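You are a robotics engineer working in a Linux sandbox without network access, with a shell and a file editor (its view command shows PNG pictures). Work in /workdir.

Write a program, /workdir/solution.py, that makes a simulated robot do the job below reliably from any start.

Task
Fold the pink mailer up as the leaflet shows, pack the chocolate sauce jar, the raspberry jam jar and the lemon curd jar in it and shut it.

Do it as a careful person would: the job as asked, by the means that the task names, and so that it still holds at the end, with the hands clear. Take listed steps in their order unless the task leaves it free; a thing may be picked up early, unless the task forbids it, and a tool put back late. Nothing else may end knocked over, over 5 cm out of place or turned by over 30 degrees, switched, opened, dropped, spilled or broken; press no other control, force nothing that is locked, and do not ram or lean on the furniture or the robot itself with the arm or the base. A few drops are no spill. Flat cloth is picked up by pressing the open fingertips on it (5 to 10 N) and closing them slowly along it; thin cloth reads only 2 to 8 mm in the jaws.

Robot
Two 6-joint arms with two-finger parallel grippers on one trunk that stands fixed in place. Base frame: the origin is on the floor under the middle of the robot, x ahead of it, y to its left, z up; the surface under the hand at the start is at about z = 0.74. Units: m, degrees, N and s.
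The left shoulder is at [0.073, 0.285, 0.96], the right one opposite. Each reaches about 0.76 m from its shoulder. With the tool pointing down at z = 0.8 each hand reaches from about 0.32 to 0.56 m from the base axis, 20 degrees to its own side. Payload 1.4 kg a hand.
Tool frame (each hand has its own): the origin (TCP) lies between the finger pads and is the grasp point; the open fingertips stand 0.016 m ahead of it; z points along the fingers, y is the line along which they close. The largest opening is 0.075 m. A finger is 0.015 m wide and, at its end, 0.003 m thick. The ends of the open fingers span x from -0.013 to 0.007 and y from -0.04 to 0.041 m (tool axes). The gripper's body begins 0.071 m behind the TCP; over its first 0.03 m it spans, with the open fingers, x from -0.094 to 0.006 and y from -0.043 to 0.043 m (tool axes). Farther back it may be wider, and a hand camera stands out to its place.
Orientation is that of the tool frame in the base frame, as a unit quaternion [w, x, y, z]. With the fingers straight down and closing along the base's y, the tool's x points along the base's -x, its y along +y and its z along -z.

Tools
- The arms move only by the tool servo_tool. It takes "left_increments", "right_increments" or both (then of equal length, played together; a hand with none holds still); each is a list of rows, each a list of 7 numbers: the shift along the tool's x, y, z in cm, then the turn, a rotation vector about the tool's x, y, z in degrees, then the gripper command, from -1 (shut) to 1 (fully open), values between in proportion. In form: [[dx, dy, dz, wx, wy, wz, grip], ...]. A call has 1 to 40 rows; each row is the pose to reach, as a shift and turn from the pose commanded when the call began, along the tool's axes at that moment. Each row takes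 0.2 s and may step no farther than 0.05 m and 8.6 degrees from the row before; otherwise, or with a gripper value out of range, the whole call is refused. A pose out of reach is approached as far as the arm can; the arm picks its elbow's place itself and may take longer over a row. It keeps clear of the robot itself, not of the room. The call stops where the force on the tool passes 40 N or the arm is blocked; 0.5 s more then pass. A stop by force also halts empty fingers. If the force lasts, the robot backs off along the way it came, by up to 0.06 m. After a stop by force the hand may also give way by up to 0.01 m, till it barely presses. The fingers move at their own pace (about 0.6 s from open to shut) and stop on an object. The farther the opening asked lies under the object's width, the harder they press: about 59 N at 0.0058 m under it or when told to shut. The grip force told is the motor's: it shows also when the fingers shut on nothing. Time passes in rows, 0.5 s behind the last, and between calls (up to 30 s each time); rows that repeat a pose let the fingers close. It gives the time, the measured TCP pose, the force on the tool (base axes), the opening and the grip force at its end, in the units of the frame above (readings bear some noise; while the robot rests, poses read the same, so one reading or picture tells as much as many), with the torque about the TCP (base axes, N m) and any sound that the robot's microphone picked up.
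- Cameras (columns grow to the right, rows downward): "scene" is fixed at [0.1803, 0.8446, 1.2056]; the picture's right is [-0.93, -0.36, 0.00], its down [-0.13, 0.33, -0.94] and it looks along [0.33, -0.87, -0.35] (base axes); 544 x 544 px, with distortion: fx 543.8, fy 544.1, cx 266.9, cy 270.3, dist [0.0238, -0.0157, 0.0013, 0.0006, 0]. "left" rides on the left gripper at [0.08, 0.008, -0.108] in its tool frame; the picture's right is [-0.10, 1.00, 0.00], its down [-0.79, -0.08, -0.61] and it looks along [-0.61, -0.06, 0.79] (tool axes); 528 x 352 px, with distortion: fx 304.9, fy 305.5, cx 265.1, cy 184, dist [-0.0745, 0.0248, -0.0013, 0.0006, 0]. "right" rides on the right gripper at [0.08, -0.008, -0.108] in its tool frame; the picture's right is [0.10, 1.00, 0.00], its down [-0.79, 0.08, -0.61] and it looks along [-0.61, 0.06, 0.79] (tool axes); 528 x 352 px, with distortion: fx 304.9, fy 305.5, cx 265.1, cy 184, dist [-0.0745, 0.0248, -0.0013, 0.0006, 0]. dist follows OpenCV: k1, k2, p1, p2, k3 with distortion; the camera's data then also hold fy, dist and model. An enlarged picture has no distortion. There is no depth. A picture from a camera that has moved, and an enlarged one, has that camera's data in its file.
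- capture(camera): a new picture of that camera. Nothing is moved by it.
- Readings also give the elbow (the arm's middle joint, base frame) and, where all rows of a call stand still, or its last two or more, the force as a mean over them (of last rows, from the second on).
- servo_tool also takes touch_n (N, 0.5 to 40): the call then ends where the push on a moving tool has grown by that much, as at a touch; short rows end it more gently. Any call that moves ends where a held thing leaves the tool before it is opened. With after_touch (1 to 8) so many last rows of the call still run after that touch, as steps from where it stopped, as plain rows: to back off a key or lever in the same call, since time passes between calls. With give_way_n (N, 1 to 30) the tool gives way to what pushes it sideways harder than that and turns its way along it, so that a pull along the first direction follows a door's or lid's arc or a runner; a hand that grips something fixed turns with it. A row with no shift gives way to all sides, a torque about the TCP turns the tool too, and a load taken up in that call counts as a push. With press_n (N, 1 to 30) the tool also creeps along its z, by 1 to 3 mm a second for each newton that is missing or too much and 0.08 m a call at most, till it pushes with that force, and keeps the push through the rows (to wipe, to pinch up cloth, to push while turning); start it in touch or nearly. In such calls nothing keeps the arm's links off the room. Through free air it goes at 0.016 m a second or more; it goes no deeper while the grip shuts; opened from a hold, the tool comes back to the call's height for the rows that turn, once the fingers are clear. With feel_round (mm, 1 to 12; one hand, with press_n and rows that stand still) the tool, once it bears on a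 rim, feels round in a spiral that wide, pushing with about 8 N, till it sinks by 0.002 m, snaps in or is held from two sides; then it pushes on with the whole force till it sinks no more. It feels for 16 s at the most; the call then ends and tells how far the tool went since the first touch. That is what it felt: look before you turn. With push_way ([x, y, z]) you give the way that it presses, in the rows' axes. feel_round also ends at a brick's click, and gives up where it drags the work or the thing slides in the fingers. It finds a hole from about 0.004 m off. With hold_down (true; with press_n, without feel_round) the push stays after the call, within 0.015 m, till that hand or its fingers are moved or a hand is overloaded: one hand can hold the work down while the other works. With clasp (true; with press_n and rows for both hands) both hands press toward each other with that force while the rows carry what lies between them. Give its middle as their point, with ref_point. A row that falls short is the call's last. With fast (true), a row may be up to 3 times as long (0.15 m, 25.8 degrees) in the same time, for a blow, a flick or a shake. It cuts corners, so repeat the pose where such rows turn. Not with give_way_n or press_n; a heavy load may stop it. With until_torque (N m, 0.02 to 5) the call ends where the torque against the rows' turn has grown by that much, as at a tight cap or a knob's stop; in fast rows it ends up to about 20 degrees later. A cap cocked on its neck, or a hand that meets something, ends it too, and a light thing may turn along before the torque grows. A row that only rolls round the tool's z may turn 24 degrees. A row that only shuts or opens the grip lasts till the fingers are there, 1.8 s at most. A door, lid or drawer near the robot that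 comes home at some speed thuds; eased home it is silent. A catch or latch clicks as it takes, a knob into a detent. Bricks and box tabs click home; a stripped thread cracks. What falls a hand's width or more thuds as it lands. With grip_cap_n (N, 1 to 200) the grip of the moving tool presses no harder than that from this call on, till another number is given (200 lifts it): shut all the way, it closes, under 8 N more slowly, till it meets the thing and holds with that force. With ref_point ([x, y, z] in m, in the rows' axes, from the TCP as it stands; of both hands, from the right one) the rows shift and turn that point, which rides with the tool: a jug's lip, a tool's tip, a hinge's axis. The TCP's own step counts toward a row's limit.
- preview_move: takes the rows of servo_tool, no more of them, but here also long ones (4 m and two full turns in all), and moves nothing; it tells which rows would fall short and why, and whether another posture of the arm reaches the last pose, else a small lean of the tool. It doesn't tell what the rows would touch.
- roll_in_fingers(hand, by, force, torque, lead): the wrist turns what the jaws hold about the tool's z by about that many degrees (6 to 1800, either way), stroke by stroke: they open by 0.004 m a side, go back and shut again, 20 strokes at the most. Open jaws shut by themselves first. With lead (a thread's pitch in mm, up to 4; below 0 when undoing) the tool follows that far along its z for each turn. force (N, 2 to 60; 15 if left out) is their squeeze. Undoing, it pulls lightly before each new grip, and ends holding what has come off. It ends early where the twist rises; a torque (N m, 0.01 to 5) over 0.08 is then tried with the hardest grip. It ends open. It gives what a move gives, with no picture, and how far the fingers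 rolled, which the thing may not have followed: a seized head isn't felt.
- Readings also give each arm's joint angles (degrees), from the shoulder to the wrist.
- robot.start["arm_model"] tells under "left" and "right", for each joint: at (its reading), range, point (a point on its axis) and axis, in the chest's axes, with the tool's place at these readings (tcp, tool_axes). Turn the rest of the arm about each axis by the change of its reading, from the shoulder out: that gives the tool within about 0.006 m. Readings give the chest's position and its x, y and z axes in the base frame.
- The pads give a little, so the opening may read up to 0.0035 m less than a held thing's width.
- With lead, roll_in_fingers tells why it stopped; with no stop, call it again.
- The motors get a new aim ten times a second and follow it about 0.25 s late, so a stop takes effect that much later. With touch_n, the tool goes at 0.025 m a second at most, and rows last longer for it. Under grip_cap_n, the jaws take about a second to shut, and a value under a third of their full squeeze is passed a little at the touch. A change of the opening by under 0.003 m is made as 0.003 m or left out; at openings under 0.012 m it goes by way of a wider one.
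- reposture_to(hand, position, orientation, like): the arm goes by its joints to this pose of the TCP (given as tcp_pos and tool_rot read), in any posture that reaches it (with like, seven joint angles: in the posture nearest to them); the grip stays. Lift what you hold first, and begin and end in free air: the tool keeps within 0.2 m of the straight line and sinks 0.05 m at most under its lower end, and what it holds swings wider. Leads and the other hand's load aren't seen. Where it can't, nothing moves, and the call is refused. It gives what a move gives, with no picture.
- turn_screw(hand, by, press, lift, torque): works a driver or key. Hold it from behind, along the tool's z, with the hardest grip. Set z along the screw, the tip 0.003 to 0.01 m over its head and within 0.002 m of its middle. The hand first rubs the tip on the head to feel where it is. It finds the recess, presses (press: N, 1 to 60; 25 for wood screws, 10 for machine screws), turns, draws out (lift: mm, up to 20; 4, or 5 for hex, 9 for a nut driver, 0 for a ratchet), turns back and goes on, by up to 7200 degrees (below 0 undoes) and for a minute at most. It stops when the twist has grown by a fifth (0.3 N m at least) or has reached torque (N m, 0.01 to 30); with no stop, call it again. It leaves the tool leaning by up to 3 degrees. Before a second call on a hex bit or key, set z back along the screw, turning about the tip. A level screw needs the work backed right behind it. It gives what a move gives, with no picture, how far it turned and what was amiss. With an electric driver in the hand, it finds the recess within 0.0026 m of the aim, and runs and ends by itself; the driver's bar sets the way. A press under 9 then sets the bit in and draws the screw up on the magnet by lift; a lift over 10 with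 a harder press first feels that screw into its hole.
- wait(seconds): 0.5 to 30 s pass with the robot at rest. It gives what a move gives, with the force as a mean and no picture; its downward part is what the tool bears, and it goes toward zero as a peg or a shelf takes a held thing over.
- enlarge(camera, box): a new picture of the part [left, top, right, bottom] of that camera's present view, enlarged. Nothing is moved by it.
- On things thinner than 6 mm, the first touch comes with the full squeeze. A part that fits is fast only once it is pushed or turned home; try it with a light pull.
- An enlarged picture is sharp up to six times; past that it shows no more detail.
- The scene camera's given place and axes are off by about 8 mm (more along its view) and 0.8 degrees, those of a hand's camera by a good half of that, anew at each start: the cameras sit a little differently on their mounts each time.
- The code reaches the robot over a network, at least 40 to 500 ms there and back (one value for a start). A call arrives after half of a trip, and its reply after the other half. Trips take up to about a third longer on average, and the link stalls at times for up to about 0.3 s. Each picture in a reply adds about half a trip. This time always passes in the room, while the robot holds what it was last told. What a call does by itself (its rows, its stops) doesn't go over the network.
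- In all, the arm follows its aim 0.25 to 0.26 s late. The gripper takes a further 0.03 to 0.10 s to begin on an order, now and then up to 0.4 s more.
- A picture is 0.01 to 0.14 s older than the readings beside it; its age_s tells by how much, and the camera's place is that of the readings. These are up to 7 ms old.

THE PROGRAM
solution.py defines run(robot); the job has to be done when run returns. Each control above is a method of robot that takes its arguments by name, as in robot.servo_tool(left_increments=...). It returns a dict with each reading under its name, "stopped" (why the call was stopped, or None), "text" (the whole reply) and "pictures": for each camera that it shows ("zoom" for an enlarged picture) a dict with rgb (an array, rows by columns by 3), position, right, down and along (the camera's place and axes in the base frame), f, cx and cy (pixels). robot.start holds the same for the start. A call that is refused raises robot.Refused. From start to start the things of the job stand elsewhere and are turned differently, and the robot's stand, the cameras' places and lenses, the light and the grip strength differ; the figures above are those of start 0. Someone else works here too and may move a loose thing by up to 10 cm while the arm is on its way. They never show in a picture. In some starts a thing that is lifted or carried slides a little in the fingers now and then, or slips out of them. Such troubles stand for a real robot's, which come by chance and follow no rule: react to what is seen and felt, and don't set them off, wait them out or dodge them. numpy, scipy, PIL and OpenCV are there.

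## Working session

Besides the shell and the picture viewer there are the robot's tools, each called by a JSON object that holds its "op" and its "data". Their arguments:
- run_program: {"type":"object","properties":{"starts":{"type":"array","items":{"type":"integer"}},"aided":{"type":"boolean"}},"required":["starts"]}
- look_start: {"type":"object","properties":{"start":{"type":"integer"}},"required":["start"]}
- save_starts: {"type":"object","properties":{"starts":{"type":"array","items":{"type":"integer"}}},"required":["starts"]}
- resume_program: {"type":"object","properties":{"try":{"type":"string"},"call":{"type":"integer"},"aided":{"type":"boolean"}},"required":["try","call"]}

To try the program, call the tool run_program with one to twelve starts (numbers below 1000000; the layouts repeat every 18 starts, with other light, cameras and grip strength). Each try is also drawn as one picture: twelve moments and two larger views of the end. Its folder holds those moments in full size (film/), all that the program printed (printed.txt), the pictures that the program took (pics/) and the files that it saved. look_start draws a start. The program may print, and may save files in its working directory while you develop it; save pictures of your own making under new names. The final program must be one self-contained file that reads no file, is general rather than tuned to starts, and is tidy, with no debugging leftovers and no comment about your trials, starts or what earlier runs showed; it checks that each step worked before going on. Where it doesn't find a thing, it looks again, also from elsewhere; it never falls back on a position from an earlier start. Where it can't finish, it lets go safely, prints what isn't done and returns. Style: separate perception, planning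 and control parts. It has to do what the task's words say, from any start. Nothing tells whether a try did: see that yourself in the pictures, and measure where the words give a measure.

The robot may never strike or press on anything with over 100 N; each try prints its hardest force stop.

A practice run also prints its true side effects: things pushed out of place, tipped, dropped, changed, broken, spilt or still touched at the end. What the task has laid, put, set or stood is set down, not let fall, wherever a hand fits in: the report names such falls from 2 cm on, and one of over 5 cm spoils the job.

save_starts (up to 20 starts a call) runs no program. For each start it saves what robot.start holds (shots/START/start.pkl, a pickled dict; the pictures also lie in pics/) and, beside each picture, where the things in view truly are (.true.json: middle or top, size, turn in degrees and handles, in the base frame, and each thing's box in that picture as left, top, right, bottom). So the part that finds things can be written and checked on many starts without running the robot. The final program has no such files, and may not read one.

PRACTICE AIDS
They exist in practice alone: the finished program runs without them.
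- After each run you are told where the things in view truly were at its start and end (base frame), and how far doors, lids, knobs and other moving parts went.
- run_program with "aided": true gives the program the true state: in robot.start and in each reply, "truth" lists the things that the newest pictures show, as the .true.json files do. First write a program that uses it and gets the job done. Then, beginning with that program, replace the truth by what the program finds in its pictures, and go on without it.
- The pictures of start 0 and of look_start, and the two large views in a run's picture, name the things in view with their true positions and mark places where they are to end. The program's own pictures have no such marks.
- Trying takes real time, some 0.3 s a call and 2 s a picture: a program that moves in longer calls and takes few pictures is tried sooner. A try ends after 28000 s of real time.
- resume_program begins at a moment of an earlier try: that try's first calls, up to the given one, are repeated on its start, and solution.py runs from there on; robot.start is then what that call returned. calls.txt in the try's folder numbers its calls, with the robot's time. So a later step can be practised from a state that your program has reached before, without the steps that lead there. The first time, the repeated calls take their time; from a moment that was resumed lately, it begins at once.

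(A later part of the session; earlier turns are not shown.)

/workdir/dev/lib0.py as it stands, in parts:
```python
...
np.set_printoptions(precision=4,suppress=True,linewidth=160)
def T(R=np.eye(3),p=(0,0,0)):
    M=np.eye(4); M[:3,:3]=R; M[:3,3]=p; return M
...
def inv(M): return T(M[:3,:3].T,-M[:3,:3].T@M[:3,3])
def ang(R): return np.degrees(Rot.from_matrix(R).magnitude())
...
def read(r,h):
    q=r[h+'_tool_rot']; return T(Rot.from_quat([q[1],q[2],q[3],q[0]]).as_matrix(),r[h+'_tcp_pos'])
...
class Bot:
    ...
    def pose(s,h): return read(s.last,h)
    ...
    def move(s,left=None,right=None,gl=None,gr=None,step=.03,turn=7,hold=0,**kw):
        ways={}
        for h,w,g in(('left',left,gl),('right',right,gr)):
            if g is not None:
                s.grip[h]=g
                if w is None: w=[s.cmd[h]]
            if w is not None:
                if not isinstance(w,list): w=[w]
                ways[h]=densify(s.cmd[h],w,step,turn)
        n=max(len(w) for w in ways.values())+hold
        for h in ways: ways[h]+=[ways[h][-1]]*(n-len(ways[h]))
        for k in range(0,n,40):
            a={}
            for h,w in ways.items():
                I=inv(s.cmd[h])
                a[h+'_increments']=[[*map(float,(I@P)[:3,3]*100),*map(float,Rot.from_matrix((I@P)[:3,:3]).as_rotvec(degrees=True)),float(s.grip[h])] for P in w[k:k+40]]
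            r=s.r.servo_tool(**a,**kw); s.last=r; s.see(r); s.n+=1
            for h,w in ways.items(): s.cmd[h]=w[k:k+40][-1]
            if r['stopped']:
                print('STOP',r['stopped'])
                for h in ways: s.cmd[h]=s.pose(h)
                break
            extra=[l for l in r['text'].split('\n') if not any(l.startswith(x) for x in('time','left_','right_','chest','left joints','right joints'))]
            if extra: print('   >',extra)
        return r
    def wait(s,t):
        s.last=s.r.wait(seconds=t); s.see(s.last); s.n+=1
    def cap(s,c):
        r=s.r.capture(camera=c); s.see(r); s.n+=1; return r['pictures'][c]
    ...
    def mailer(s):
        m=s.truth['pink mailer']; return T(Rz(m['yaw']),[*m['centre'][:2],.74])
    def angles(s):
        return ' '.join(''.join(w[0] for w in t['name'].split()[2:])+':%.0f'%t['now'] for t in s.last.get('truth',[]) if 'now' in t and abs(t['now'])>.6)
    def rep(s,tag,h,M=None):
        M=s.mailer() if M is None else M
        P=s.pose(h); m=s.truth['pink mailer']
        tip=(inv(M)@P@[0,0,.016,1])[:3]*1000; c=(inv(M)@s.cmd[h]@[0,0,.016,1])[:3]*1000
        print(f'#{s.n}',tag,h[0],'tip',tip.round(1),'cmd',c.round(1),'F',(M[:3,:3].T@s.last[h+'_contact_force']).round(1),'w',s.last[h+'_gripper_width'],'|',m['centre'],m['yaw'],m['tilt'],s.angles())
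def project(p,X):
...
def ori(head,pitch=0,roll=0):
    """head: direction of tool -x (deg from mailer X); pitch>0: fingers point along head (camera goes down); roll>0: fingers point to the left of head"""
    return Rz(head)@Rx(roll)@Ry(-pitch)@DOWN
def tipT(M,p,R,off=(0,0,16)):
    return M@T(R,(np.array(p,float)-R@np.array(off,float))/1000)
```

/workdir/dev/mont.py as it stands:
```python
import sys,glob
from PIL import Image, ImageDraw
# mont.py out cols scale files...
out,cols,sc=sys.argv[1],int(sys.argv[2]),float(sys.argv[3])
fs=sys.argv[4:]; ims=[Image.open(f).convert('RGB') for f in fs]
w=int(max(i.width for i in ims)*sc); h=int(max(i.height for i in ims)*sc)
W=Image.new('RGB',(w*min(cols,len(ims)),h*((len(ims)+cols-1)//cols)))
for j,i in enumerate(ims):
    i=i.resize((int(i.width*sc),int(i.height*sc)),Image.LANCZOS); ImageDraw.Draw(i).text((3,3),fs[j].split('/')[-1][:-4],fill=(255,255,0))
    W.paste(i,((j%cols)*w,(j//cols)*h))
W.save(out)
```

View /workdir/w/a.png

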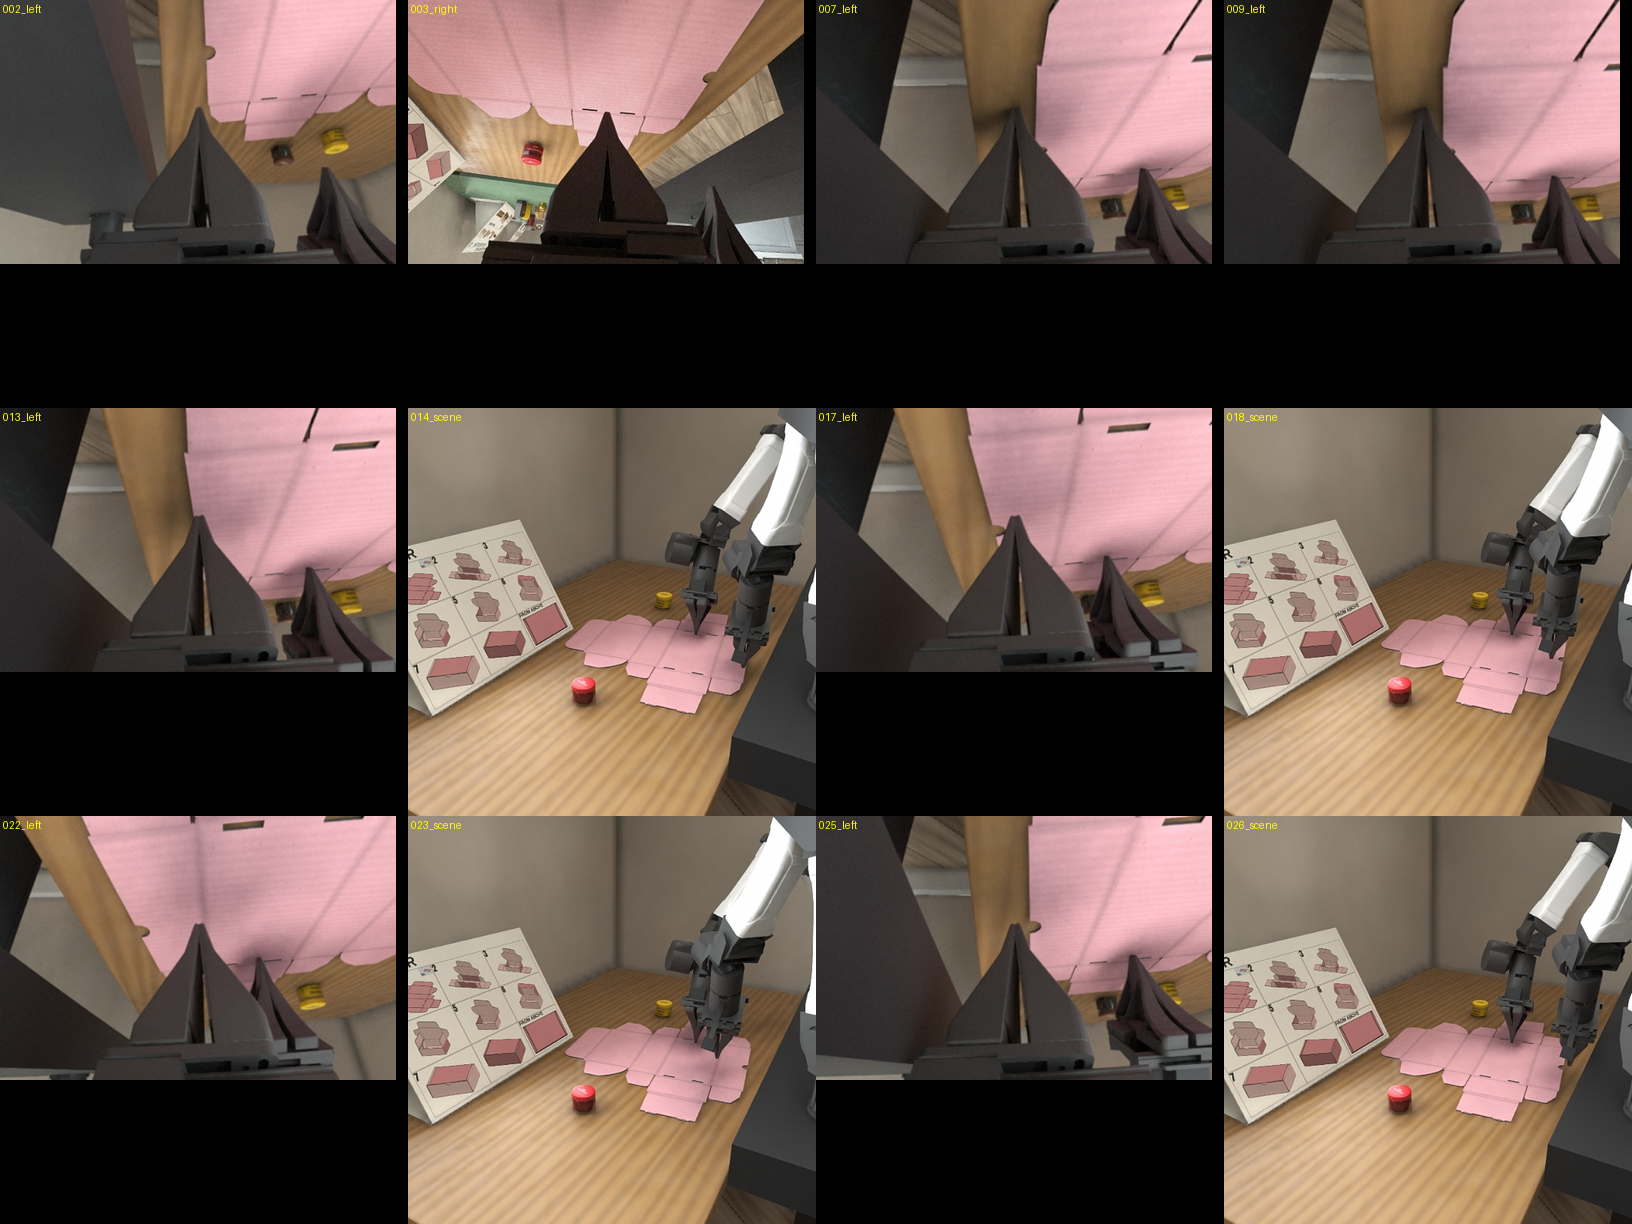

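```bash
cd /workdir
python3 - <<'E'
s=open('dev/lib0.py').read()
s=s.replace("def T(R=","_log=None\ndef log(*a):\n    global _log\n    if _log is None: _log=open('log.txt','w',buffering=1)\n    print(*a,file=_log)\ndef T(R=",1)
s=s.replace("print('STOP'","log('STOP'").replace("if extra: print(","if extra: log(").replace("print(f'#{s.n}'","log(f'#{s.n}'").replace("'right joints'))]","'right joints','stops so'))]")
s=s.replace("m['centre'],m['yaw'],m['tilt'],s.angles())","(inv(M)@[*m['centre'],1]*1000)[:3].round(),m['yaw'],m['tilt'],s.angles())")
open('dev/lib0.py','w').write(s)
E
cat > dev/last.sh <<'E'
#!/bin/bash
# last.sh [cols scale glob]
cd /workdir; d=$(ls -d runs/*/ | tail -1); cat $d/log.txt; tail -5 $d/printed.txt
fs=$(ls $d/pics/*.png | tail -n +4 | grep -E "${3:-.}")
[ -n "$fs" ] && python3 dev/mont.py w/a.png ${1:-4} ${2:-0.6} $fs
exit 0
E
chmod +x dev/last.sh
cat > solution.py <<'E'
import sys; sys.path.insert(0,'/workdir/dev')
from lib0 import *
def run(robot):
    b=Bot(robot); M=b.mailer()
    RL=ori(0,25); RR=ori(180,25)
    b.move(left=tipT(M,[-60,-132,120],RL),right=tipT(M,[75,10,120],RR),gl=-1,gr=-1)
    b.move(left=tipT(M,[-60,-132,12],RL),right=tipT(M,[75,10,12],RR),step=.015)
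    b.move(right=tipT(M,[75,10,-8],RR),step=.002,touch_n=2); b.rep('touch','right')
    b.move(right=b.cmd['right'],hold=8,press_n=10,hold_down=True); b.rep('press','right')
    b.move(left=tipT(M,[-60,-132,-8],RL),step=.002,touch_n=2)
    b.rep('down','left');b.rep('down','right')
    z0=(inv(M)@b.pose('left')@[0,0,.016,1])[2]*1000
    b.move(left=tipT(M,[-60,-112,z0],RL),step=.003,hold=2); b.rep('in','left')
    b.cap('left')
    def arc(a,r): return tipT(M,[-60,-56.5-r*np.cos(np.radians(a)),z0+r*np.sin(np.radians(a))],RL)
    for a,r in((5,55),(10,55),(20,55),(30,54),(45,52),(60,50),(75,48),(90,45)):
        b.move(left=arc(a,r),step=.003); b.rep(f'arc{a}','left')
        if a in(20,45,90): b.cap('left')
    b.move(left=tipT(M,[-60,-130,45],RL),step=.01); b.rep('back','left')
    b.cap('left')
    b.wait(5); b.rep('w','left')
    b.wait(20); b.rep('w','right')
E
```

```text
(no output)
```

{"op": "run_program", "data": {"starts": [11], "aided": true}}

```text
start 11: the program ran to its end; ended at 53 s after 22 calls; force stops 0; side effects: mailer is still touched; picture: runs/007_start11/film.png
truly, at the start (base frame, m): pink mailer middle [0.348, 0.031, 0.741], turned -81.0 degrees; chocolate sauce jar middle [0.43, -0.247, 0.759], turned -38.0 degrees; pink mailer inside top [0.352, 0.032, 0.743], turned -81.0 degrees; raspberry jam jar middle [0.458, 0.316, 0.759], turned -17.0 degrees; lemon curd jar middle [0.513, -0.184, 0.759], turned 174.0 degrees; pink mailer left outer wall middle [0.327, 0.165, 0.741], turned to -0.0 degrees (shut 90.0, open 0.0); pink mailer left wall top middle [0.322, 0.199, 0.741], turned to 0.0 degrees (shut 90.0, open 0.0); pink mailer left back ear middle [0.414, 0.169, 0.741], turned to 0.0 degrees (shut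 90.0, open 0.0); pink mailer left inner wall middle [0.316, 0.233, 0.741], turned to 0.0 degrees (shut 90.0, open 0.0); pink mailer left front ear middle [0.243, 0.141, 0.741], turned to -0.0 degrees (shut 90.0, open 0.0); pink mailer back wall middle [0.436, 0.045, 0.741], turned to -0.0 degrees (shut 90.0, open 0.0); pink mailer left lid wing middle [0.503, 0.173, 0.741], turned to 0.0 degrees (shut 90.0, open 0.0); pink mailer front wall middle [0.262, 0.018, 0.741], turned to 0.0 degrees (shut 90.0, open 0.0); pink mailer lid middle [0.521, 0.059, 0.741], turned to -0.0 degrees (shut 90.0, open 0.0); pink mailer right back ear middle [0.454, -0.078, 0.741], turned to 0.0 degrees (shut 90.0, open 0.0); pink mailer tuck flap middle [0.602, 0.072, 0.741], turned to -0.0 degrees (shut 90.0, open 0.0)
truly, at the end (base frame, m): pink mailer middle [0.35, 0.034, 0.741], turned -81.0 degrees; chocolate sauce jar middle [0.43, -0.247, 0.759], turned -38.0 degrees; pink mailer inside top [0.354, 0.034, 0.743], turned -81.0 degrees; raspberry jam jar middle [0.458, 0.316, 0.759], turned -17.0 degrees; lemon curd jar middle [0.513, -0.184, 0.759], turned 174.0 degrees; pink mailer right outer wall middle [0.371, -0.1, 0.741], turned to 0.0 degrees (shut 90.0, open 0.0); pink mailer right wall top middle [0.376, -0.134, 0.742], turned to -0.0 degrees (shut 90.0, open 0.0); pink mailer right back ear middle [0.455, -0.077, 0.741], turned to 0.0 degrees (shut 90.0, open 0.0); pink mailer left front ear middle [0.246, 0.144, 0.742], turned to -0.0 degrees (shut 90.0, open 0.0); pink mailer front wall middle [0.263, 0.021, 0.742], turned to 0.1 degrees (shut 90.0, open 0.0); pink mailer right front ear middle [0.283, -0.103, 0.742], turned to 0.0 degrees (shut 90.0, open 0.0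); pink mailer back wall middle [0.437, 0.047, 0.741], turned to 0.0 degrees (shut 90.0, open 0.0); pink mailer right inner wall middle [0.381, -0.168, 0.742], turned to -0.0 degrees (shut 90.0, open 0.0); pink mailer left outer wall middle [0.33, 0.167, 0.741], turned to -0.0 degrees (shut 90.0, open 0.0); pink mailer right lid wing middle [0.54, -0.054, 0.742], turned to 0.0 degrees (shut 90.0, open 0.0); pink mailer left wall top middle [0.325, 0.202, 0.742], turned to 0.0 degrees (shut 90.0, open 0.0)
truly, parts that move: pink mailer left outer wall turns from 90 (shut) to 0 (open) degrees: -0 at the start, -0 to -0 on the way, -0 at the end; pink mailer left wall top turns from 90 (shut) to 0 (open) degrees: 0 at the start, 0 to 0 on the way, 0 at the end; pink mailer left back ear turns from 90 (shut) to 0 (open) degrees: 0 at the start, 0 to 0 on the way, 0 at the end; pink mailer left inner wall turns from 90 (shut) to 0 (open) degrees: 0 at the start, 0 to 0 on the way, -0 at the end; pink mailer left front ear turns from 90 (shut) to 0 (open) degrees: -0 at the start, -0 to -0 on the way, -0 at the end; pink mailer back wall turns from 90 (shut) to 0 (open) degrees: -0 at the start, -0 to -0 on the way, 0 at the end; pink mailer left lid wing turns from 90 (shut) to 0 (open) degrees: 0 at the start, 0 to 0 on the way, 0 at the end; pink mailer front wall turns from 90 (shut) to 0 (open) degrees: 0 at the start, 0 to 0.1 on the way, 0.1 at the end
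```

```bash
/workdir/dev/last.sh 3 0.7
```

```text
STOP stopped in row 3 (right hand): the force on the tool changed by as much as was asked; the commanded pose now lies on the row's line, as far along as the tool got
#3 touch r tip [75.3  8.8 10.3] cmd [75.3  8.8 10.3] F [-1.   0.4 -0.3] w 0.0 | [0. 0. 1.] -81.0 0 
#4 press r tip [70.6  9.1  3.5] cmd [76.2  7.6 10.3] F [ 3.2 -2.4  8.8] w 0.0 | [0. 0. 1.] -81.0 0 
STOP stopped in row 8 (left hand): the force on the tool changed by as much as was asked; the commanded pose now lies on the row's line, as far along as the tool got
#5 down l tip [ -57.2 -131.9    2.2] cmd [ -57.2 -131.9    2.2] F [ 0.4 -0.2  0.3] w 0.0 | [0. 0. 1.] -81.0 0 
#5 down r tip [70.5  9.1  3.4] cmd [76.2  7.6 10.3] F [ 4.  -3.4 11. ] w 0.0 | [0. 0. 1.] -81.0 0 
#6 in l tip [ -58.8 -120.2    2.4] cmd [ -58.2 -113.3    2.2] F [-0.3 -1.9  1.7] w 0.0 | [0. 0. 1.] -81.0 0 
#8 arc5 l tip [ -61.1 -120.2    4.9] cmd [ -58.3 -113.6    7. ] F [ 0.1 -1.9  1.2] w 0.0 | [0. 0. 1.] -81.0 0 
#9 arc10 l tip [ -59.3 -117.     9.3] cmd [ -58.3 -113.    11.8] F [ 1.4 -0.1 -2. ] w 0.0 | [0. 0. 1.] -81.0 0 
#10 arc20 l tip [ -58.9 -113.2   18.9] cmd [ -58.3 -110.5   21. ] F [ 1.  -0.5 -1.9] w 0.0 | [0. 0. 1.] -81.0 0 
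#12 arc30 l tip [ -60.2 -107.3   26.7] cmd [ -58.3 -105.6   29.2] F [ 1.1  1.1 -1.5] w 0.0 | [0. 0. 1.] -81.0 0 
#13 arc45 l tip [-61.  -97.8  35.9] cmd [-58.3 -95.6  39. ] F [ 1.5  0.9 -1.6] w 0.0 | [0. 0. 1.] -81.0 0 
#15 arc60 l tip [-60.  -84.8  43.7] cmd [-58.3 -83.8  45.5] F [ 0.4 -0.6 -1.2] w 0.0 | [0. 0. 1.] -81.0 0 
#16 arc75 l tip [-58.8 -71.7  48.4] cmd [-58.3 -71.2  48.6] F [-1.4 -2.   0.4] w 0.0 | [0. 0. 1.] -81.0 0 
#17 arc90 l tip [-58.3 -59.2  47.3] cmd [-58.3 -58.8  47.2] F [ 0.3 -1.3  0.5] w 0.0 | [0. 0. 1.] -81.0 0 
#19 back l tip [ -59.3 -132.9   43.3] cmd [ -58.3 -132.3   45. ] F [ 0.5  0.5 -0.7] w 0.0 | [0. 0. 1.] -81.0 0 
#21 w l tip [ -59.4 -133.    43.2] cmd [ -58.3 -132.3   45. ] F [-0.2  0.3  0.3] w 0.0 | [0. 0. 1.] -81.0 0 
#22 w r tip [71.1  9.1  3.3] cmd [78.   6.3 10.3] F [ 3.  -3.1 10.5] w 0.0 | [-0.  0.  1.] -81.0 0 
```

View /workdir/w/a.png

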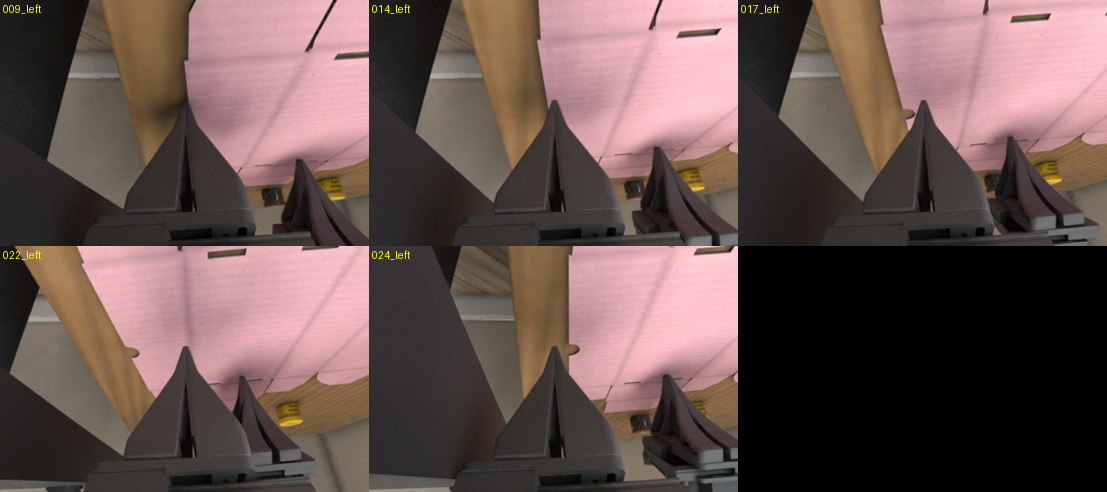

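```bash
cd /workdir
cat > solution.py <<'E'
import sys; sys.path.insert(0,'/workdir/dev')
from lib0 import *
def run(robot):
    b=Bot(robot); M=b.mailer()
    RL=ori(0,25); RR=ori(180,25)
    X=-25
    b.move(left=tipT(M,[X,-132,120],RL),right=tipT(M,[X,20,120],RR),gl=-1,gr=-1)
    b.move(left=tipT(M,[X,-132,12],RL),right=tipT(M,[X,20,12],RR),step=.015)
    b.move(right=tipT(M,[X,20,-8],RR),step=.002,touch_n=5); b.rep('touch','right')
    b.move(right=b.cmd['right'],hold=8,press_n=18,hold_down=True,push_way=list(map(float,b.cmd['right'][:3,:3].T@[0,0,-1]))); b.rep('press','right')
    for roll,pre in((0,16),(0,26),(12,16),(12,26),(22,26)):
        RL=ori(0,25,roll); M=b.mailer()
        b.move(left=tipT(M,[X,-132,12],RL),step=.01)
        b.move(left=tipT(M,[X,-132,-8],RL),step=.002,touch_n=5)
        b.rep(f'down {roll} {pre}','left')
        z0=(inv(M)@b.pose('left')@[0,0,.016,1])[2]*1000
        b.move(left=tipT(M,[X,-122+pre,z0],RL),step=.003,hold=2); b.rep('in','left')
        b.cap('left')
        def arc(a,r): return tipT(M,[X,-56.5-r*np.cos(np.radians(a)),z0+r*np.sin(np.radians(a))],RL)
        for a in(4,8,14,20):
            b.move(left=arc(a,65.5-pre),step=.002); b.rep(f'arc{a}','left')
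        if b.truth['front wall']['now']>8: break
    for a,r in((30,45),(45,45),(60,45),(75,45),(90,45)):
        b.move(left=arc(a,r),step=.003); b.rep(f'arc{a}','left')
        if a in(45,90): b.cap('left')
    b.move(left=tipT(M,[X,-130,35],RL),step=.01); b.rep('back','left')
    b.cap('left')
    b.wait(5); b.rep('w','left')
    b.wait(20); b.rep('w','right')
E
```

```text
(no output)
```

{"op": "run_program", "data": {"starts": [11], "aided": true}}

```text
start 11: the program ran to its end; ended at 97 s after 55 calls; force stops 0; side effects: mailer is still touched; picture: runs/008_start11/film.png
truly, at the start (base frame, m): pink mailer middle [0.348, 0.031, 0.741], turned -81.0 degrees; chocolate sauce jar middle [0.43, -0.247, 0.759], turned -38.0 degrees; pink mailer inside top [0.352, 0.032, 0.743], turned -81.0 degrees; raspberry jam jar middle [0.458, 0.316, 0.759], turned -17.0 degrees; lemon curd jar middle [0.513, -0.184, 0.759], turned 174.0 degrees; pink mailer left outer wall middle [0.327, 0.165, 0.741], turned to -0.0 degrees (shut 90.0, open 0.0); pink mailer left wall top middle [0.322, 0.199, 0.741], turned to 0.0 degrees (shut 90.0, open 0.0); pink mailer left back ear middle [0.414, 0.169, 0.741], turned to 0.0 degrees (shut 90.0, open 0.0); pink mailer left inner wall middle [0.316, 0.233, 0.741], turned to 0.0 degrees (shut 90.0, open 0.0); pink mailer left front ear middle [0.243, 0.141, 0.741], turned to -0.0 degrees (shut 90.0, open 0.0); pink mailer back wall middle [0.436, 0.045, 0.741], turned to -0.0 degrees (shut 90.0, open 0.0); pink mailer left lid wing middle [0.503, 0.173, 0.741], turned to 0.0 degrees (shut 90.0, open 0.0); pink mailer front wall middle [0.262, 0.018, 0.741], turned to 0.0 degrees (shut 90.0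, open 0.0); pink mailer lid middle [0.521, 0.059, 0.741], turned to -0.0 degrees (shut 90.0, open 0.0); pink mailer right back ear middle [0.454, -0.078, 0.741], turned to 0.0 degrees (shut 90.0, open 0.0); pink mailer tuck flap middle [0.602, 0.072, 0.741], turned to -0.0 degrees (shut 90.0, open 0.0)
truly, at the end (base frame, m): pink mailer middle [0.355, 0.039, 0.741], turned -81.0 degrees; chocolate sauce jar middle [0.43, -0.247, 0.759], turned -38.0 degrees; pink mailer inside top [0.359, 0.04, 0.743], turned -81.0 degrees; raspberry jam jar middle [0.458, 0.316, 0.759], turned -17.0 degrees; lemon curd jar middle [0.513, -0.184, 0.759], turned 174.0 degrees; pink mailer back wall middle [0.442, 0.053, 0.741], turned to 0.0 degrees (shut 90.0, open 0.0); pink mailer front wall middle [0.268, 0.026, 0.742], turned to 0.5 degrees (shut 90.0, open 0.0); pink mailer left outer wall middle [0.335, 0.173, 0.742], turned to 0.0 degrees (shut 90.0, open 0.0); pink mailer left back ear middle [0.422, 0.176, 0.742], turned to 0.0 degrees (shut 90.0, open 0.0); pink mailer left front ear middle [0.251, 0.15, 0.742], turned to 0.0 degrees (shut 90.0, open 0.0); pink mailer left wall top middle [0.33, 0.207, 0.742], turned to -0.0 degrees (shut 90.0, open 0.0); pink mailer right outer wall middle [0.375, -0.094, 0.741], turned to 0.0 degrees (shut 90.0, open 0.0); pink mailer lid middle [0.528, 0.066, 0.742], turned to -0.0 degrees (shut 90.0, open 0.0); pink mailer right back ear middle [0.46, -0.071, 0.742], turned to 0.0 degrees (shut 90.0, open 0.0); pink mailer right front ear middle [0.288, -0.097, 0.742], turned to -0.0 degrees (shut 90.0, open 0.0); pink mailer left lid wing middle [0.511, 0.179, 0.741], turned to 0.0 degrees (shut 90.0, open 0.0)
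truly, parts that move: pink mailer left outer wall turns from 90 (shut) to 0 (open) degrees: -0 at the start, -0 to 0.1 on the way, 0 at the end; pink mailer left wall top turns from 90 (shut) to 0 (open) degrees: 0 at the start, 0 to 0 on the way, -0 at the end; pink mailer left back ear turns from 90 (shut) to 0 (open) degrees: 0 at the start, 0 to 0 on the way, 0 at the end; pink mailer left inner wall turns from 90 (shut) to 0 (open) degrees: 0 at the start, 0 to 0 on the way, 0 at the end; pink mailer left front ear turns from 90 (shut) to 0 (open) degrees: -0 at the start, -0 to -0 on the way, 0 at the end; pink mailer back wall turns from 90 (shut) to 0 (open) degrees: -0 at the start, -0 to -0 on the way, 0 at the end; pink mailer left lid wing turns from 90 (shut) to 0 (open) degrees: 0 at the start, 0 to 0 on the way, 0 at the end; pink mailer front wall turns from 90 (shut) to 0 (open) degrees: 0 at the start, 0 to 1.1 on the way, 0.5 at the end
```

```bash
/workdir/dev/last.sh 4 0.6
```

```text
STOP stopped in row 8 (right hand): the force on the tool changed by as much as was asked; the commanded pose now lies on the row's line, as far along as the tool got
#3 touch r tip [-25.7  19.8   6.7] cmd [-25.7  19.8   6.7] F [-0.   0.6 -0.2] w 0.0 | [0. 0. 1.] -81.0 0 
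#4 press r tip [-26.8  18.1   4.1] cmd [-24.9  18.6   6.7] F [ 5.  -4.5 16. ] w 0.0 | [0. 0. 1.] -81.0 0 
STOP stopped in row 9 (left hand): the force on the tool changed by as much as was asked; the commanded pose now lies on the row's line, as far along as the tool got
#6 down 0 16 l tip [ -23.1 -131.2    2.7] cmd [ -23.1 -131.2    2.7] F [ 0.   0.9 -0.7] w 0.0 | [0. 0. 1.] -81.0 0 
#7 in l tip [ -25.6 -120.2    2.7] cmd [ -23.3 -108.3    2.7] F [-0.8 -2.3  1.9] w 0.0 | [0. 0. 1.] -81.0 0 
#9 arc4 l tip [ -25.6 -120.     3. ] cmd [ -23.3 -108.2    6.2] F [-0.1 -2.  -0.3] w 0.0 | [0. 0. 1.] -81.0 0 
#10 arc8 l tip [ -26.1 -119.2    4.9] cmd [ -22.3 -108.     9.6] F [ 0.4 -1.4  0. ] w 0.0 | [0. 0. 1.] -81.0 0 fw:1
   > ['left hand out of reach, approached as far as the arm can: row 2 (row 2: the arm would meet the other arm; short by 0.003 m and 0.0 degrees)']
#11 arc14 l tip [ -26.1 -119.2    4.9] cmd [ -22.3 -107.    14.7] F [-0.5 -1.5 -1.2] w 0.0 | [0. 0. 1.] -81.0 0 fw:1
   > ['left hand out of reach, approached as far as the arm can: row 2 (row 2: the arm would meet the other arm; short by 0.004 m and 0.0 degrees)']
#12 arc20 l tip [ -26.1 -119.2    4.9] cmd [ -22.3 -105.5   19.6] F [ 0.4 -1.1  0.1] w 0.0 | [0. 0. 1.] -81.0 0 fw:1
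STOP stopped in row 2 (left hand): the force on the tool changed by as much as was asked; the commanded pose now lies on the row's line, as far along as the tool got
#14 down 0 26 l tip [ -26.1 -124.6    2.3] cmd [ -26.1 -124.6    2.3] F [ 0.7  1.1 -0.4] w 0.0 | [0. 0. 1.] -81.0 0 
   > ['left hand out of reach, approached as far as the arm can: row 8 (row 8: the arm would meet the other arm; short by 0.005 m and 0.0 degrees)']
#15 in l tip [ -25.1 -120.1    2.4] cmd [-25.2 -97.    2.3] F [-0.1 -2.7  1.7] w 0.0 | [0. 0. 1.] -81.0 0 
#17 arc4 l tip [ -25.2 -120.1    2.6] cmd [-25.2 -96.9   5. ] F [ 0.4 -1.1 -0.8] w 0.0 | [0. 0. 1.] -81.0 0 
#18 arc8 l tip [ -25.3 -119.6    4.5] cmd [-24.2 -96.8   7.8] F [ 0.3 -1.2 -2. ] w 0.0 | [0. 0. 1.] -81.0 0 fw:1
   > ['left hand out of reach, approached as far as the arm can: row 3 (row 3: the arm would meet the other arm; short by 0.003 m and 0.0 degrees)']
#19 arc14 l tip [ -26.6 -119.     5. ] cmd [-24.2 -96.   11.8] F [ 0.1 -0.6  0.3] w 0.0 | [0. 0. 1.] -81.0 0 fw:1
   > ['left hand out of reach, approached as far as the arm can: row 3 (row 3: the arm would meet the other arm; short by 0.003 m and 0.0 degrees)']
#20 arc20 l tip [ -27.1 -118.8    5.9] cmd [-24.2 -94.8  15.8] F [-0.8 -1.6 -0.7] w 0.0 | [0. 0. 1.] -81.0 0 fw:1
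   > ["left hand out of reach, approached as far as the arm can: row 4 (row 4: the arm would meet the robot's body; short by 0.009 m and 3.0 degrees)"]
STOP stopped in row 5 (left hand): the force on the tool changed by as much as was asked; the commanded pose now lies on the row's line, as far along as the tool got
#22 down 12 16 l tip [ -23.5 -132.2    2.4] cmd [ -23.5 -132.2    2.4] F [-1.   0.2 -0.2] w 0.0 | [0. 0. 1.] -81.0 0 fw:1
#23 in l tip [ -25.5 -119.9    1.8] cmd [ -25.2 -107.     2.4] F [-1.3 -5.5  6.9] w 0.0 | [0. 0. 1.] -81.0 0 fw:1
#25 arc4 l tip [ -25.5 -119.7    2.1] cmd [ -25.2 -106.9    5.9] F [ 0.6 -2.7  0.1] w 0.0 | [0. 0. 1.] -81.0 0 fw:1
#26 arc8 l tip [ -25.8 -119.3    4.1] cmd [ -23.3 -107.8    9.3] F [ 0.3 -1.5 -1.2] w 0.0 | [0. 0. 1.] -81.0 0 
#27 arc14 l tip [ -25.4 -110.1   11.4] cmd [ -23.3 -106.8   14.4] F [-1.1  0.6  0.8] w 0.0 | [0. 0. 1.] -81.0 0 
#28 arc20 l tip [ -24.8 -107.3   17.5] cmd [ -23.3 -105.3   19.4] F [ 0.7 -0.4 -0.9] w 0.0 | [0. 0. 1.] -81.0 0 
   > ["left hand out of reach, approached as far as the arm can: row 3 (row 3: the arm would meet the robot's body; short by 0.007 m and 0.0 degrees)"]
   > ["left hand out of reach, approached as far as the arm can: row 5 (row 5: the arm would meet the robot's body; short by 0.004 m and 0.0 degrees)"]
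#30 down 12 26 l tip [ -24.5 -125.3    7.9] cmd [ -25. -132.   -8.] F [1.  0.3 0. ] w 0.0 | [0. 0. 1.] -81.0 0 
#31 in l tip [-27.  -90.3  21.8] cmd [-25.  -96.    7.9] F [ 0.4 -0.4 -0.3] w 0.0 | [0. 0. 1.] -81.0 0 
#33 arc4 l tip [-26.7 -90.1  23.9] cmd [-25.  -95.9  10.7] F [ 1.1  0.1 -1.6] w 0.0 | [0. 0. 1.] -81.0 0 
#34 arc8 l tip [-27.8 -90.9  26. ] cmd [-25.2 -96.6  13.4] F [ 0.3 -1.  -0.7] w 0.0 | [0. 0. 1.] -81.0 0 
#35 arc14 l tip [-27.1 -90.7  30.3] cmd [-25.2 -95.8  17.5] F [-0.2  0.  -1.2] w 0.0 | [0. 0. 1.] -81.0 0 
#36 arc20 l tip [-26.5 -89.3  34.6] cmd [-25.2 -94.6  21.4] F [-0.1 -0.1 -0.1] w 0.0 | [0. 0. 1.] -81.0 0 
   > ["left hand out of reach, approached as far as the arm can: row 4 (row 4: the arm would meet the robot's body; short by 0.003 m and 1.0 degrees)"]
   > ["left hand out of reach, approached as far as the arm can: row 4 (row 4: the arm would meet the robot's body; short by 0.005 m and 0.0 degrees)"]
#38 down 22 26 l tip [ -25.3 -115.4   28. ] cmd [ -25. -132.   -8.] F [0.1 0.8 0.1] w 0.0 | [0. 0. 1.] -81.0 0 
#39 in l tip [-25.8 -78.5  59.1] cmd [-24.  -96.2  28. ] F [0.  0.2 0.1] w 0.0 | [-0.  0.  1.] -81.0 0 
#41 arc4 l tip [-26.7 -78.5  61.5] cmd [-24.  -96.1  30.8] F [ 0.3 -0.4 -0.5] w 0.0 | [-0.  0.  1.] -81.0 0 
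#42 arc8 l tip [-26.2 -77.5  64.6] cmd [-24.  -95.8  33.5] F [ 0.5  0.5 -0.5] w 0.0 | [-0.  0.  1.] -81.0 0 
#43 arc14 l tip [-25.9 -76.6  68.6] cmd [-24.  -95.   37.6] F [ 1.  -0.4 -1.7] w 0.0 | [-0.  0.  1.] -81.0 0 
#44 arc20 l tip [-25.7 -75.6  73.2] cmd [-24.  -93.8  41.5] F [0.2 0.4 0.2] w 0.0 | [-0.  0.  1.] -81.0 0 
#45 arc30 l tip [-26.1 -75.8  81.4] cmd [-24.  -95.6  50.5] F [ 0.1 -0.7  0.2] w 0.0 | [-0.  0.  1.] -81.0 0 
#46 arc45 l tip [-26.  -68.2  90.2] cmd [-24.  -88.5  59.8] F [-0.5  0.1  0.1] w 0.0 | [-0.  0.  1.] -81.0 0 
#48 arc60 l tip [-25.8 -59.4  97.4] cmd [-24.  -79.2  67. ] F [-0.5 -0.2  0.1] w 0.0 | [-0.  0.  1.] -81.0 0 
   > ['left hand out of reach, approached as far as the arm can: row 3 (row 3: the arm would meet the other arm; short by 0.005 m and 0.0 degrees)']
#49 arc75 l tip [-25.3 -55.3  99.8] cmd [-24.  -68.3  71.5] F [-0.8 -0.7 -0.8] w 0.0 | [-0.  0.  1.] -81.0 0 
   > ['left hand out of reach, approached as far as the arm can: row 1 (row 1: the arm would meet the other arm; short by 0.003 m and 0.0 degrees)']
#50 arc90 l tip [-25.3 -55.3  99.8] cmd [-24.  -56.7  73. ] F [-0.  -0.7 -0.1] w 0.0 | [-0.  0.  1.] -81.0 0 
#52 back l tip [ -23.8 -129.    67.9] cmd [ -24.  -130.2   35. ] F [-0.4  0.4  0.3] w 0.0 | [-0.  0.  1.] -81.0 0 
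#54 w l tip [ -23.5 -130.    67.5] cmd [ -24.  -130.2   35. ] F [ 0.1 -0.3  0. ] w 0.0 | [-0.  0.  1.] -81.0 0 
#55 w r tip [-28.2  19.5   3.8] cmd [-18.9  11.6   6.7] F [ 5.4 -4.  18.7] w 0.0 | [-0.  0.  1.] -81.0 0 
```

View /workdir/w/a.png

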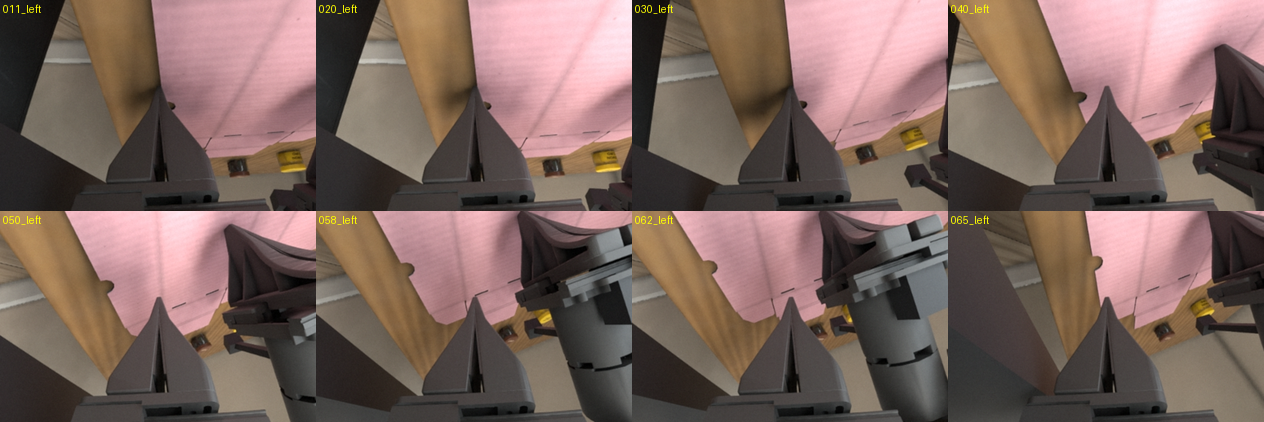

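```bash
cd /workdir
python3 - <<'E'
s=open('dev/lib0.py').read()
s=s.replace("log('STOP',r['stopped'])","if 'as was asked' not in r['stopped']: log('STOP',r['stopped'])")
s=s.replace("            if extra: log('   >',extra)","""            if extra: log('   >',[e.replace('out of reach, approached as far as the arm can','OOR')[:130] for e in extra])
            for h in ways:
                if h+' hand out of reach' in r['text'] and 'row %d:'%len(a[h+'_increments']) in r['text']: s.cmd[h]=s.pose(h)""")
s=s.replace("    def wait(s,t):","""    def tip(s,h,M,off=(0,0,16)): return (inv(M)@s.pose(h)@[*(np.array(off)/1000),1])[:3]*1000
    def press(s,h,n):
        s.move(**{h:T(s.cmd[h][:3,:3],s.cmd[h][:3,3]-[0,0,.025])},step=.002,touch_n=5)
        s.move(**{h:s.cmd[h]},hold=8,press_n=n,hold_down=True,push_way=list(map(float,s.cmd[h][:3,:3].T@[0,0,-1])))
    def wait(s,t):""")
s=s.replace("'w',s.last[h+'_gripper_width'],","'dA',round(ang(P[:3,:3].T@s.cmd[h][:3,:3]),1),")
open('dev/lib0.py','w').write(s)
E
cat > solution.py <<'E'
import sys; sys.path.insert(0,'/workdir/dev')
from lib0 import *
def run(robot):
    b=Bot(robot); M=b.mailer()
    RL=ori(90,0,-10); RR=ori(180,30)
    b.move(left=tipT(M,[-245,0,120],RL),right=tipT(M,[20,0,120],RR),gl=-1,gr=-1)
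    b.move(left=tipT(M,[-245,0,12],RL),right=tipT(M,[20,0,12],RR),step=.015)
    b.press('right',18); b.rep('press','right')
    for roll,pre,g in((10,15,-1),(15,30,-1),(20,15,1),(25,30,1)):
        RL=ori(90,0,-roll); M=b.mailer(); off=(0,37.5 if g>0 else 0,16)
        b.move(left=tipT(M,[-245,0,15],RL,off),step=.01,gl=g,hold=2)
        b.move(left=tipT(M,[-245,0,-8],RL,off),step=.002,touch_n=5)
        b.rep(f'down {roll} {pre}','left')
        z0=b.tip('left',M,off)[2]
        b.move(left=tipT(M,[-235+pre,0,z0],RL,off),step=.003,hold=2); b.rep('in','left')
        b.cap('left')
        def arc(a,r): return tipT(M,[-103-r*np.cos(np.radians(a)),0,z0+r*np.sin(np.radians(a))],RL,off)
        for a in(3,6,10,15):
            b.move(left=arc(a,132-pre),step=.002); b.rep(f'arc{a}','left')
        b.cap('left')
        if b.truth['left inner wall']['centre'][2]>.748: break
    b.cap('scene')
    pickle.dump((b.cmd,b.grip),open('state.pkl','wb'))
E
```

```text
(no output)
```

{"op": "run_program", "data": {"starts": [11], "aided": true}}

```text
start 11: the program ran to its end; ended at 24 s after 14 calls; force stops 0; side effects: mailer is still touched; mailer left inner is still touched; picture: runs/009_start11/film.png
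truly, at the start (base frame, m): pink mailer middle [0.348, 0.031, 0.741], turned -81.0 degrees; chocolate sauce jar middle [0.43, -0.247, 0.759], turned -38.0 degrees; pink mailer inside top [0.352, 0.032, 0.743], turned -81.0 degrees; raspberry jam jar middle [0.458, 0.316, 0.759], turned -17.0 degrees; lemon curd jar middle [0.513, -0.184, 0.759], turned 174.0 degrees; pink mailer left outer wall middle [0.327, 0.165, 0.741], turned to -0.0 degrees (shut 90.0, open 0.0); pink mailer left wall top middle [0.322, 0.199, 0.741], turned to 0.0 degrees (shut 90.0, open 0.0); pink mailer left back ear middle [0.414, 0.169, 0.741], turned to 0.0 degrees (shut 90.0, open 0.0); pink mailer left inner wall middle [0.316, 0.233, 0.741], turned to 0.0 degrees (shut 90.0, open 0.0); pink mailer left front ear middle [0.243, 0.141, 0.741], turned to -0.0 degrees (shut 90.0, open 0.0); pink mailer back wall middle [0.436, 0.045, 0.741], turned to -0.0 degrees (shut 90.0, open 0.0); pink mailer left lid wing middle [0.503, 0.173, 0.741], turned to 0.0 degrees (shut 90.0, open 0.0); pink mailer front wall middle [0.262, 0.018, 0.741], turned to 0.0 degrees (shut 90.0, open 0.0); pink mailer lid middle [0.521, 0.059, 0.741], turned to -0.0 degrees (shut 90.0, open 0.0); pink mailer right back ear middle [0.454, -0.078, 0.741], turned to 0.0 degrees (shut 90.0, open 0.0); pink mailer tuck flap middle [0.602, 0.072, 0.741], turned to -0.0 degrees (shut 90.0, open 0.0)
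truly, at the end (base frame, m): pink mailer middle [0.349, 0.033, 0.741], turned -81.0 degrees; pink mailer inside top [0.353, 0.034, 0.743], turned -81.0 degrees; raspberry jam jar middle [0.458, 0.316, 0.759], turned -17.0 degrees; lemon curd jar middle [0.513, -0.184, 0.759], turned 174.0 degrees; pink mailer left inner wall middle [0.318, 0.233, 0.759], turned to 4.7 degrees (shut 90.0, open 0.0); pink mailer left wall top middle [0.323, 0.2, 0.75], turned to 5.2 degrees (shut 90.0, open 0.0); pink mailer front wall middle [0.263, 0.019, 0.742], turned to 0.0 degrees (shut 90.0, open 0.0); pink mailer back wall middle [0.437, 0.047, 0.741], turned to 0.0 degrees (shut 90.0, open 0.0); pink mailer left outer wall middle [0.328, 0.166, 0.745], turned to 6.7 degrees (shut 90.0, open 0.0); pink mailer right outer wall middle [0.371, -0.1, 0.742], turned to 0.0 degrees (shut 90.0, open 0.0); pink mailer right front ear middle [0.284, -0.104, 0.742], turned to 0.0 degrees (shut 90.0, open 0.0); pink mailer right back ear middle [0.455, -0.077, 0.742], turned to 0.0 degrees (shut 90.0, open 0.0); pink mailer right wall top middle [0.376, -0.135, 0.742], turned to -0.0 degrees (shut 90.0, open 0.0); pink mailer left front ear middle [0.244, 0.143, 0.742], turned to 0.0 degrees (shut 90.0, open 0.0); pink mailer left back ear middle [0.415, 0.17, 0.742], turned to 0.0 degrees (shut 90.0, open 0.0); pink mailer right inner wall middle [0.382, -0.169, 0.742], turned to -0.0 degrees (shut 90.0, open 0.0)
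truly, parts that move: pink mailer left outer wall turns from 90 (shut) to 0 (open) degrees: -0 at the start, -0 to 6.7 on the way, 6.7 at the end; pink mailer left wall top turns from 90 (shut) to 0 (open) degrees: 0 at the start, 0 to 5.2 on the way, 5.2 at the end; pink mailer left back ear turns from 90 (shut) to 0 (open) degrees: 0 at the start, 0 to 0 on the way, 0 at the end; pink mailer left inner wall turns from 90 (shut) to 0 (open) degrees: 0 at the start, 0 to 4.7 on the way, 4.7 at the end; pink mailer left front ear turns from 90 (shut) to 0 (open) degrees: -0 at the start, -0 to -0 on the way, 0 at the end; pink mailer back wall turns from 90 (shut) to 0 (open) degrees: -0 at the start, -0 to -0 on the way, 0 at the end; pink mailer left lid wing turns from 90 (shut) to 0 (open) degrees: 0 at the start, 0 to 0 on the way, 0 at the end; pink mailer front wall turns from 90 (shut) to 0 (open) degrees: 0 at the start, 0 to 0 on the way, 0 at the end
```

```bash
/workdir/dev/last.sh 5 0.5
```

```text
#4 press r tip [18.6 -0.5  3.4] cmd [21.3 -1.1  5.1] F [ 5.4 -4.6 17.4] dA 2.1 | [0. 0. 1.] -81.0 0 
#6 down 10 15 l tip [-245.     0.6    0.1] cmd [-245.     0.6    0.1] F [ 0.6 -0.2  0. ] dA 0.0 | [0. 0. 1.] -81.0 0 
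#7 in l tip [-233.3   -1.    -0.3] cmd [-220.    -0.     0.1] F [-4.9 -0.6  2.3] dA 2.8 | [0. 0. 1.] -81.0 0 
#9 arc3 l tip [-233.3   -0.9    2.4] cmd [-219.8    0.     6.3] F [-4.2 -0.1 -0.9] dA 2.8 | [0. 0. 1.] -81.0 0 low:1
#10 arc6 l tip [-233.5   -0.7    7.8] cmd [-219.4    0.    12.4] F [-3.9  0.8 -0.4] dA 3.0 | [0. 0. 1.] -81.0 0 liw:1 lwt:1 low:2
#11 arc10 l tip [-232.4   -1.    15.5] cmd [-218.2   -0.    20.5] F [-2.7 -0.4 -0.8] dA 2.9 | [0. 0. 1.] -81.0 0 liw:2 lwt:3 low:4
#12 arc15 l tip [-230.3   -0.7   26.5] cmd [-216.     0.    30.4] F [-2.5  0.5  0.3] dA 3.0 | [0. 0. 1.] -81.0 0 liw:5 lwt:5 low:7
```

View /workdir/w/a.png

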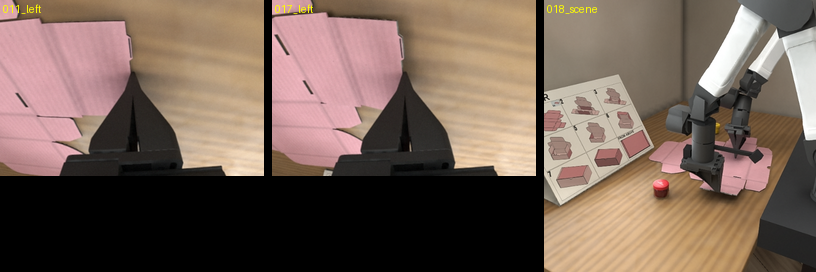

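```bash
cd /workdir
cat > solution.py <<'E'
import sys; sys.path.insert(0,'/workdir/dev')
from lib0 import *
def run(robot):
    b=Bot(robot,pickle.load(open('/workdir/runs/009_start11/state.pkl','rb'))); M=b.mailer()
    def arc(a,r,roll): return tipT(M,[-103-r*np.cos(np.radians(a)),0,r*np.sin(np.radians(a))],ori(90,0,-roll))
    def tipang():
        h=(inv(M)@[*b.truth['left inner wall']['handles'][0],1])[:3]*1000
        return np.degrees(np.arctan2(h[2],-103-h[0])),np.hypot(h[2],h[0]+103)
    for a in(22,30,40):
        b.move(left=arc(a,117,10+a*.8),step=.004); b.rep(f'arc{a}','left')
    b.move(left=arc(35,150,45),step=.004); b.rep('rel','left')
    b.wait(5); b.rep('w','left')
    for top in(60,90,110):
        a0,r=tipang(); log('edge',a0,r)
        a0=max(a0-12,8)
        b.move(left=[arc(a0,150,60),arc(a0,r-15,60)],step=.01)
        for a in np.arange(a0+10,top+1,10):
            b.move(left=arc(a,min(r-15,tipang()[1]-15),60),step=.005); b.rep(f'arc{a:.0f}','left')
        b.cap('scene')
        b.move(left=[arc(x,r-15,60) for x in np.arange(top,top-45,-10)]+[arc(top-45,150,60)],step=.01); b.rep('rel','left')
        b.wait(5); b.rep('w','left')
    b.wait(30); b.rep('w','left')
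    b.cap('scene')
    pickle.dump((b.cmd,b.grip),open('state.pkl','wb'))
E
```

```text
(no output)
```

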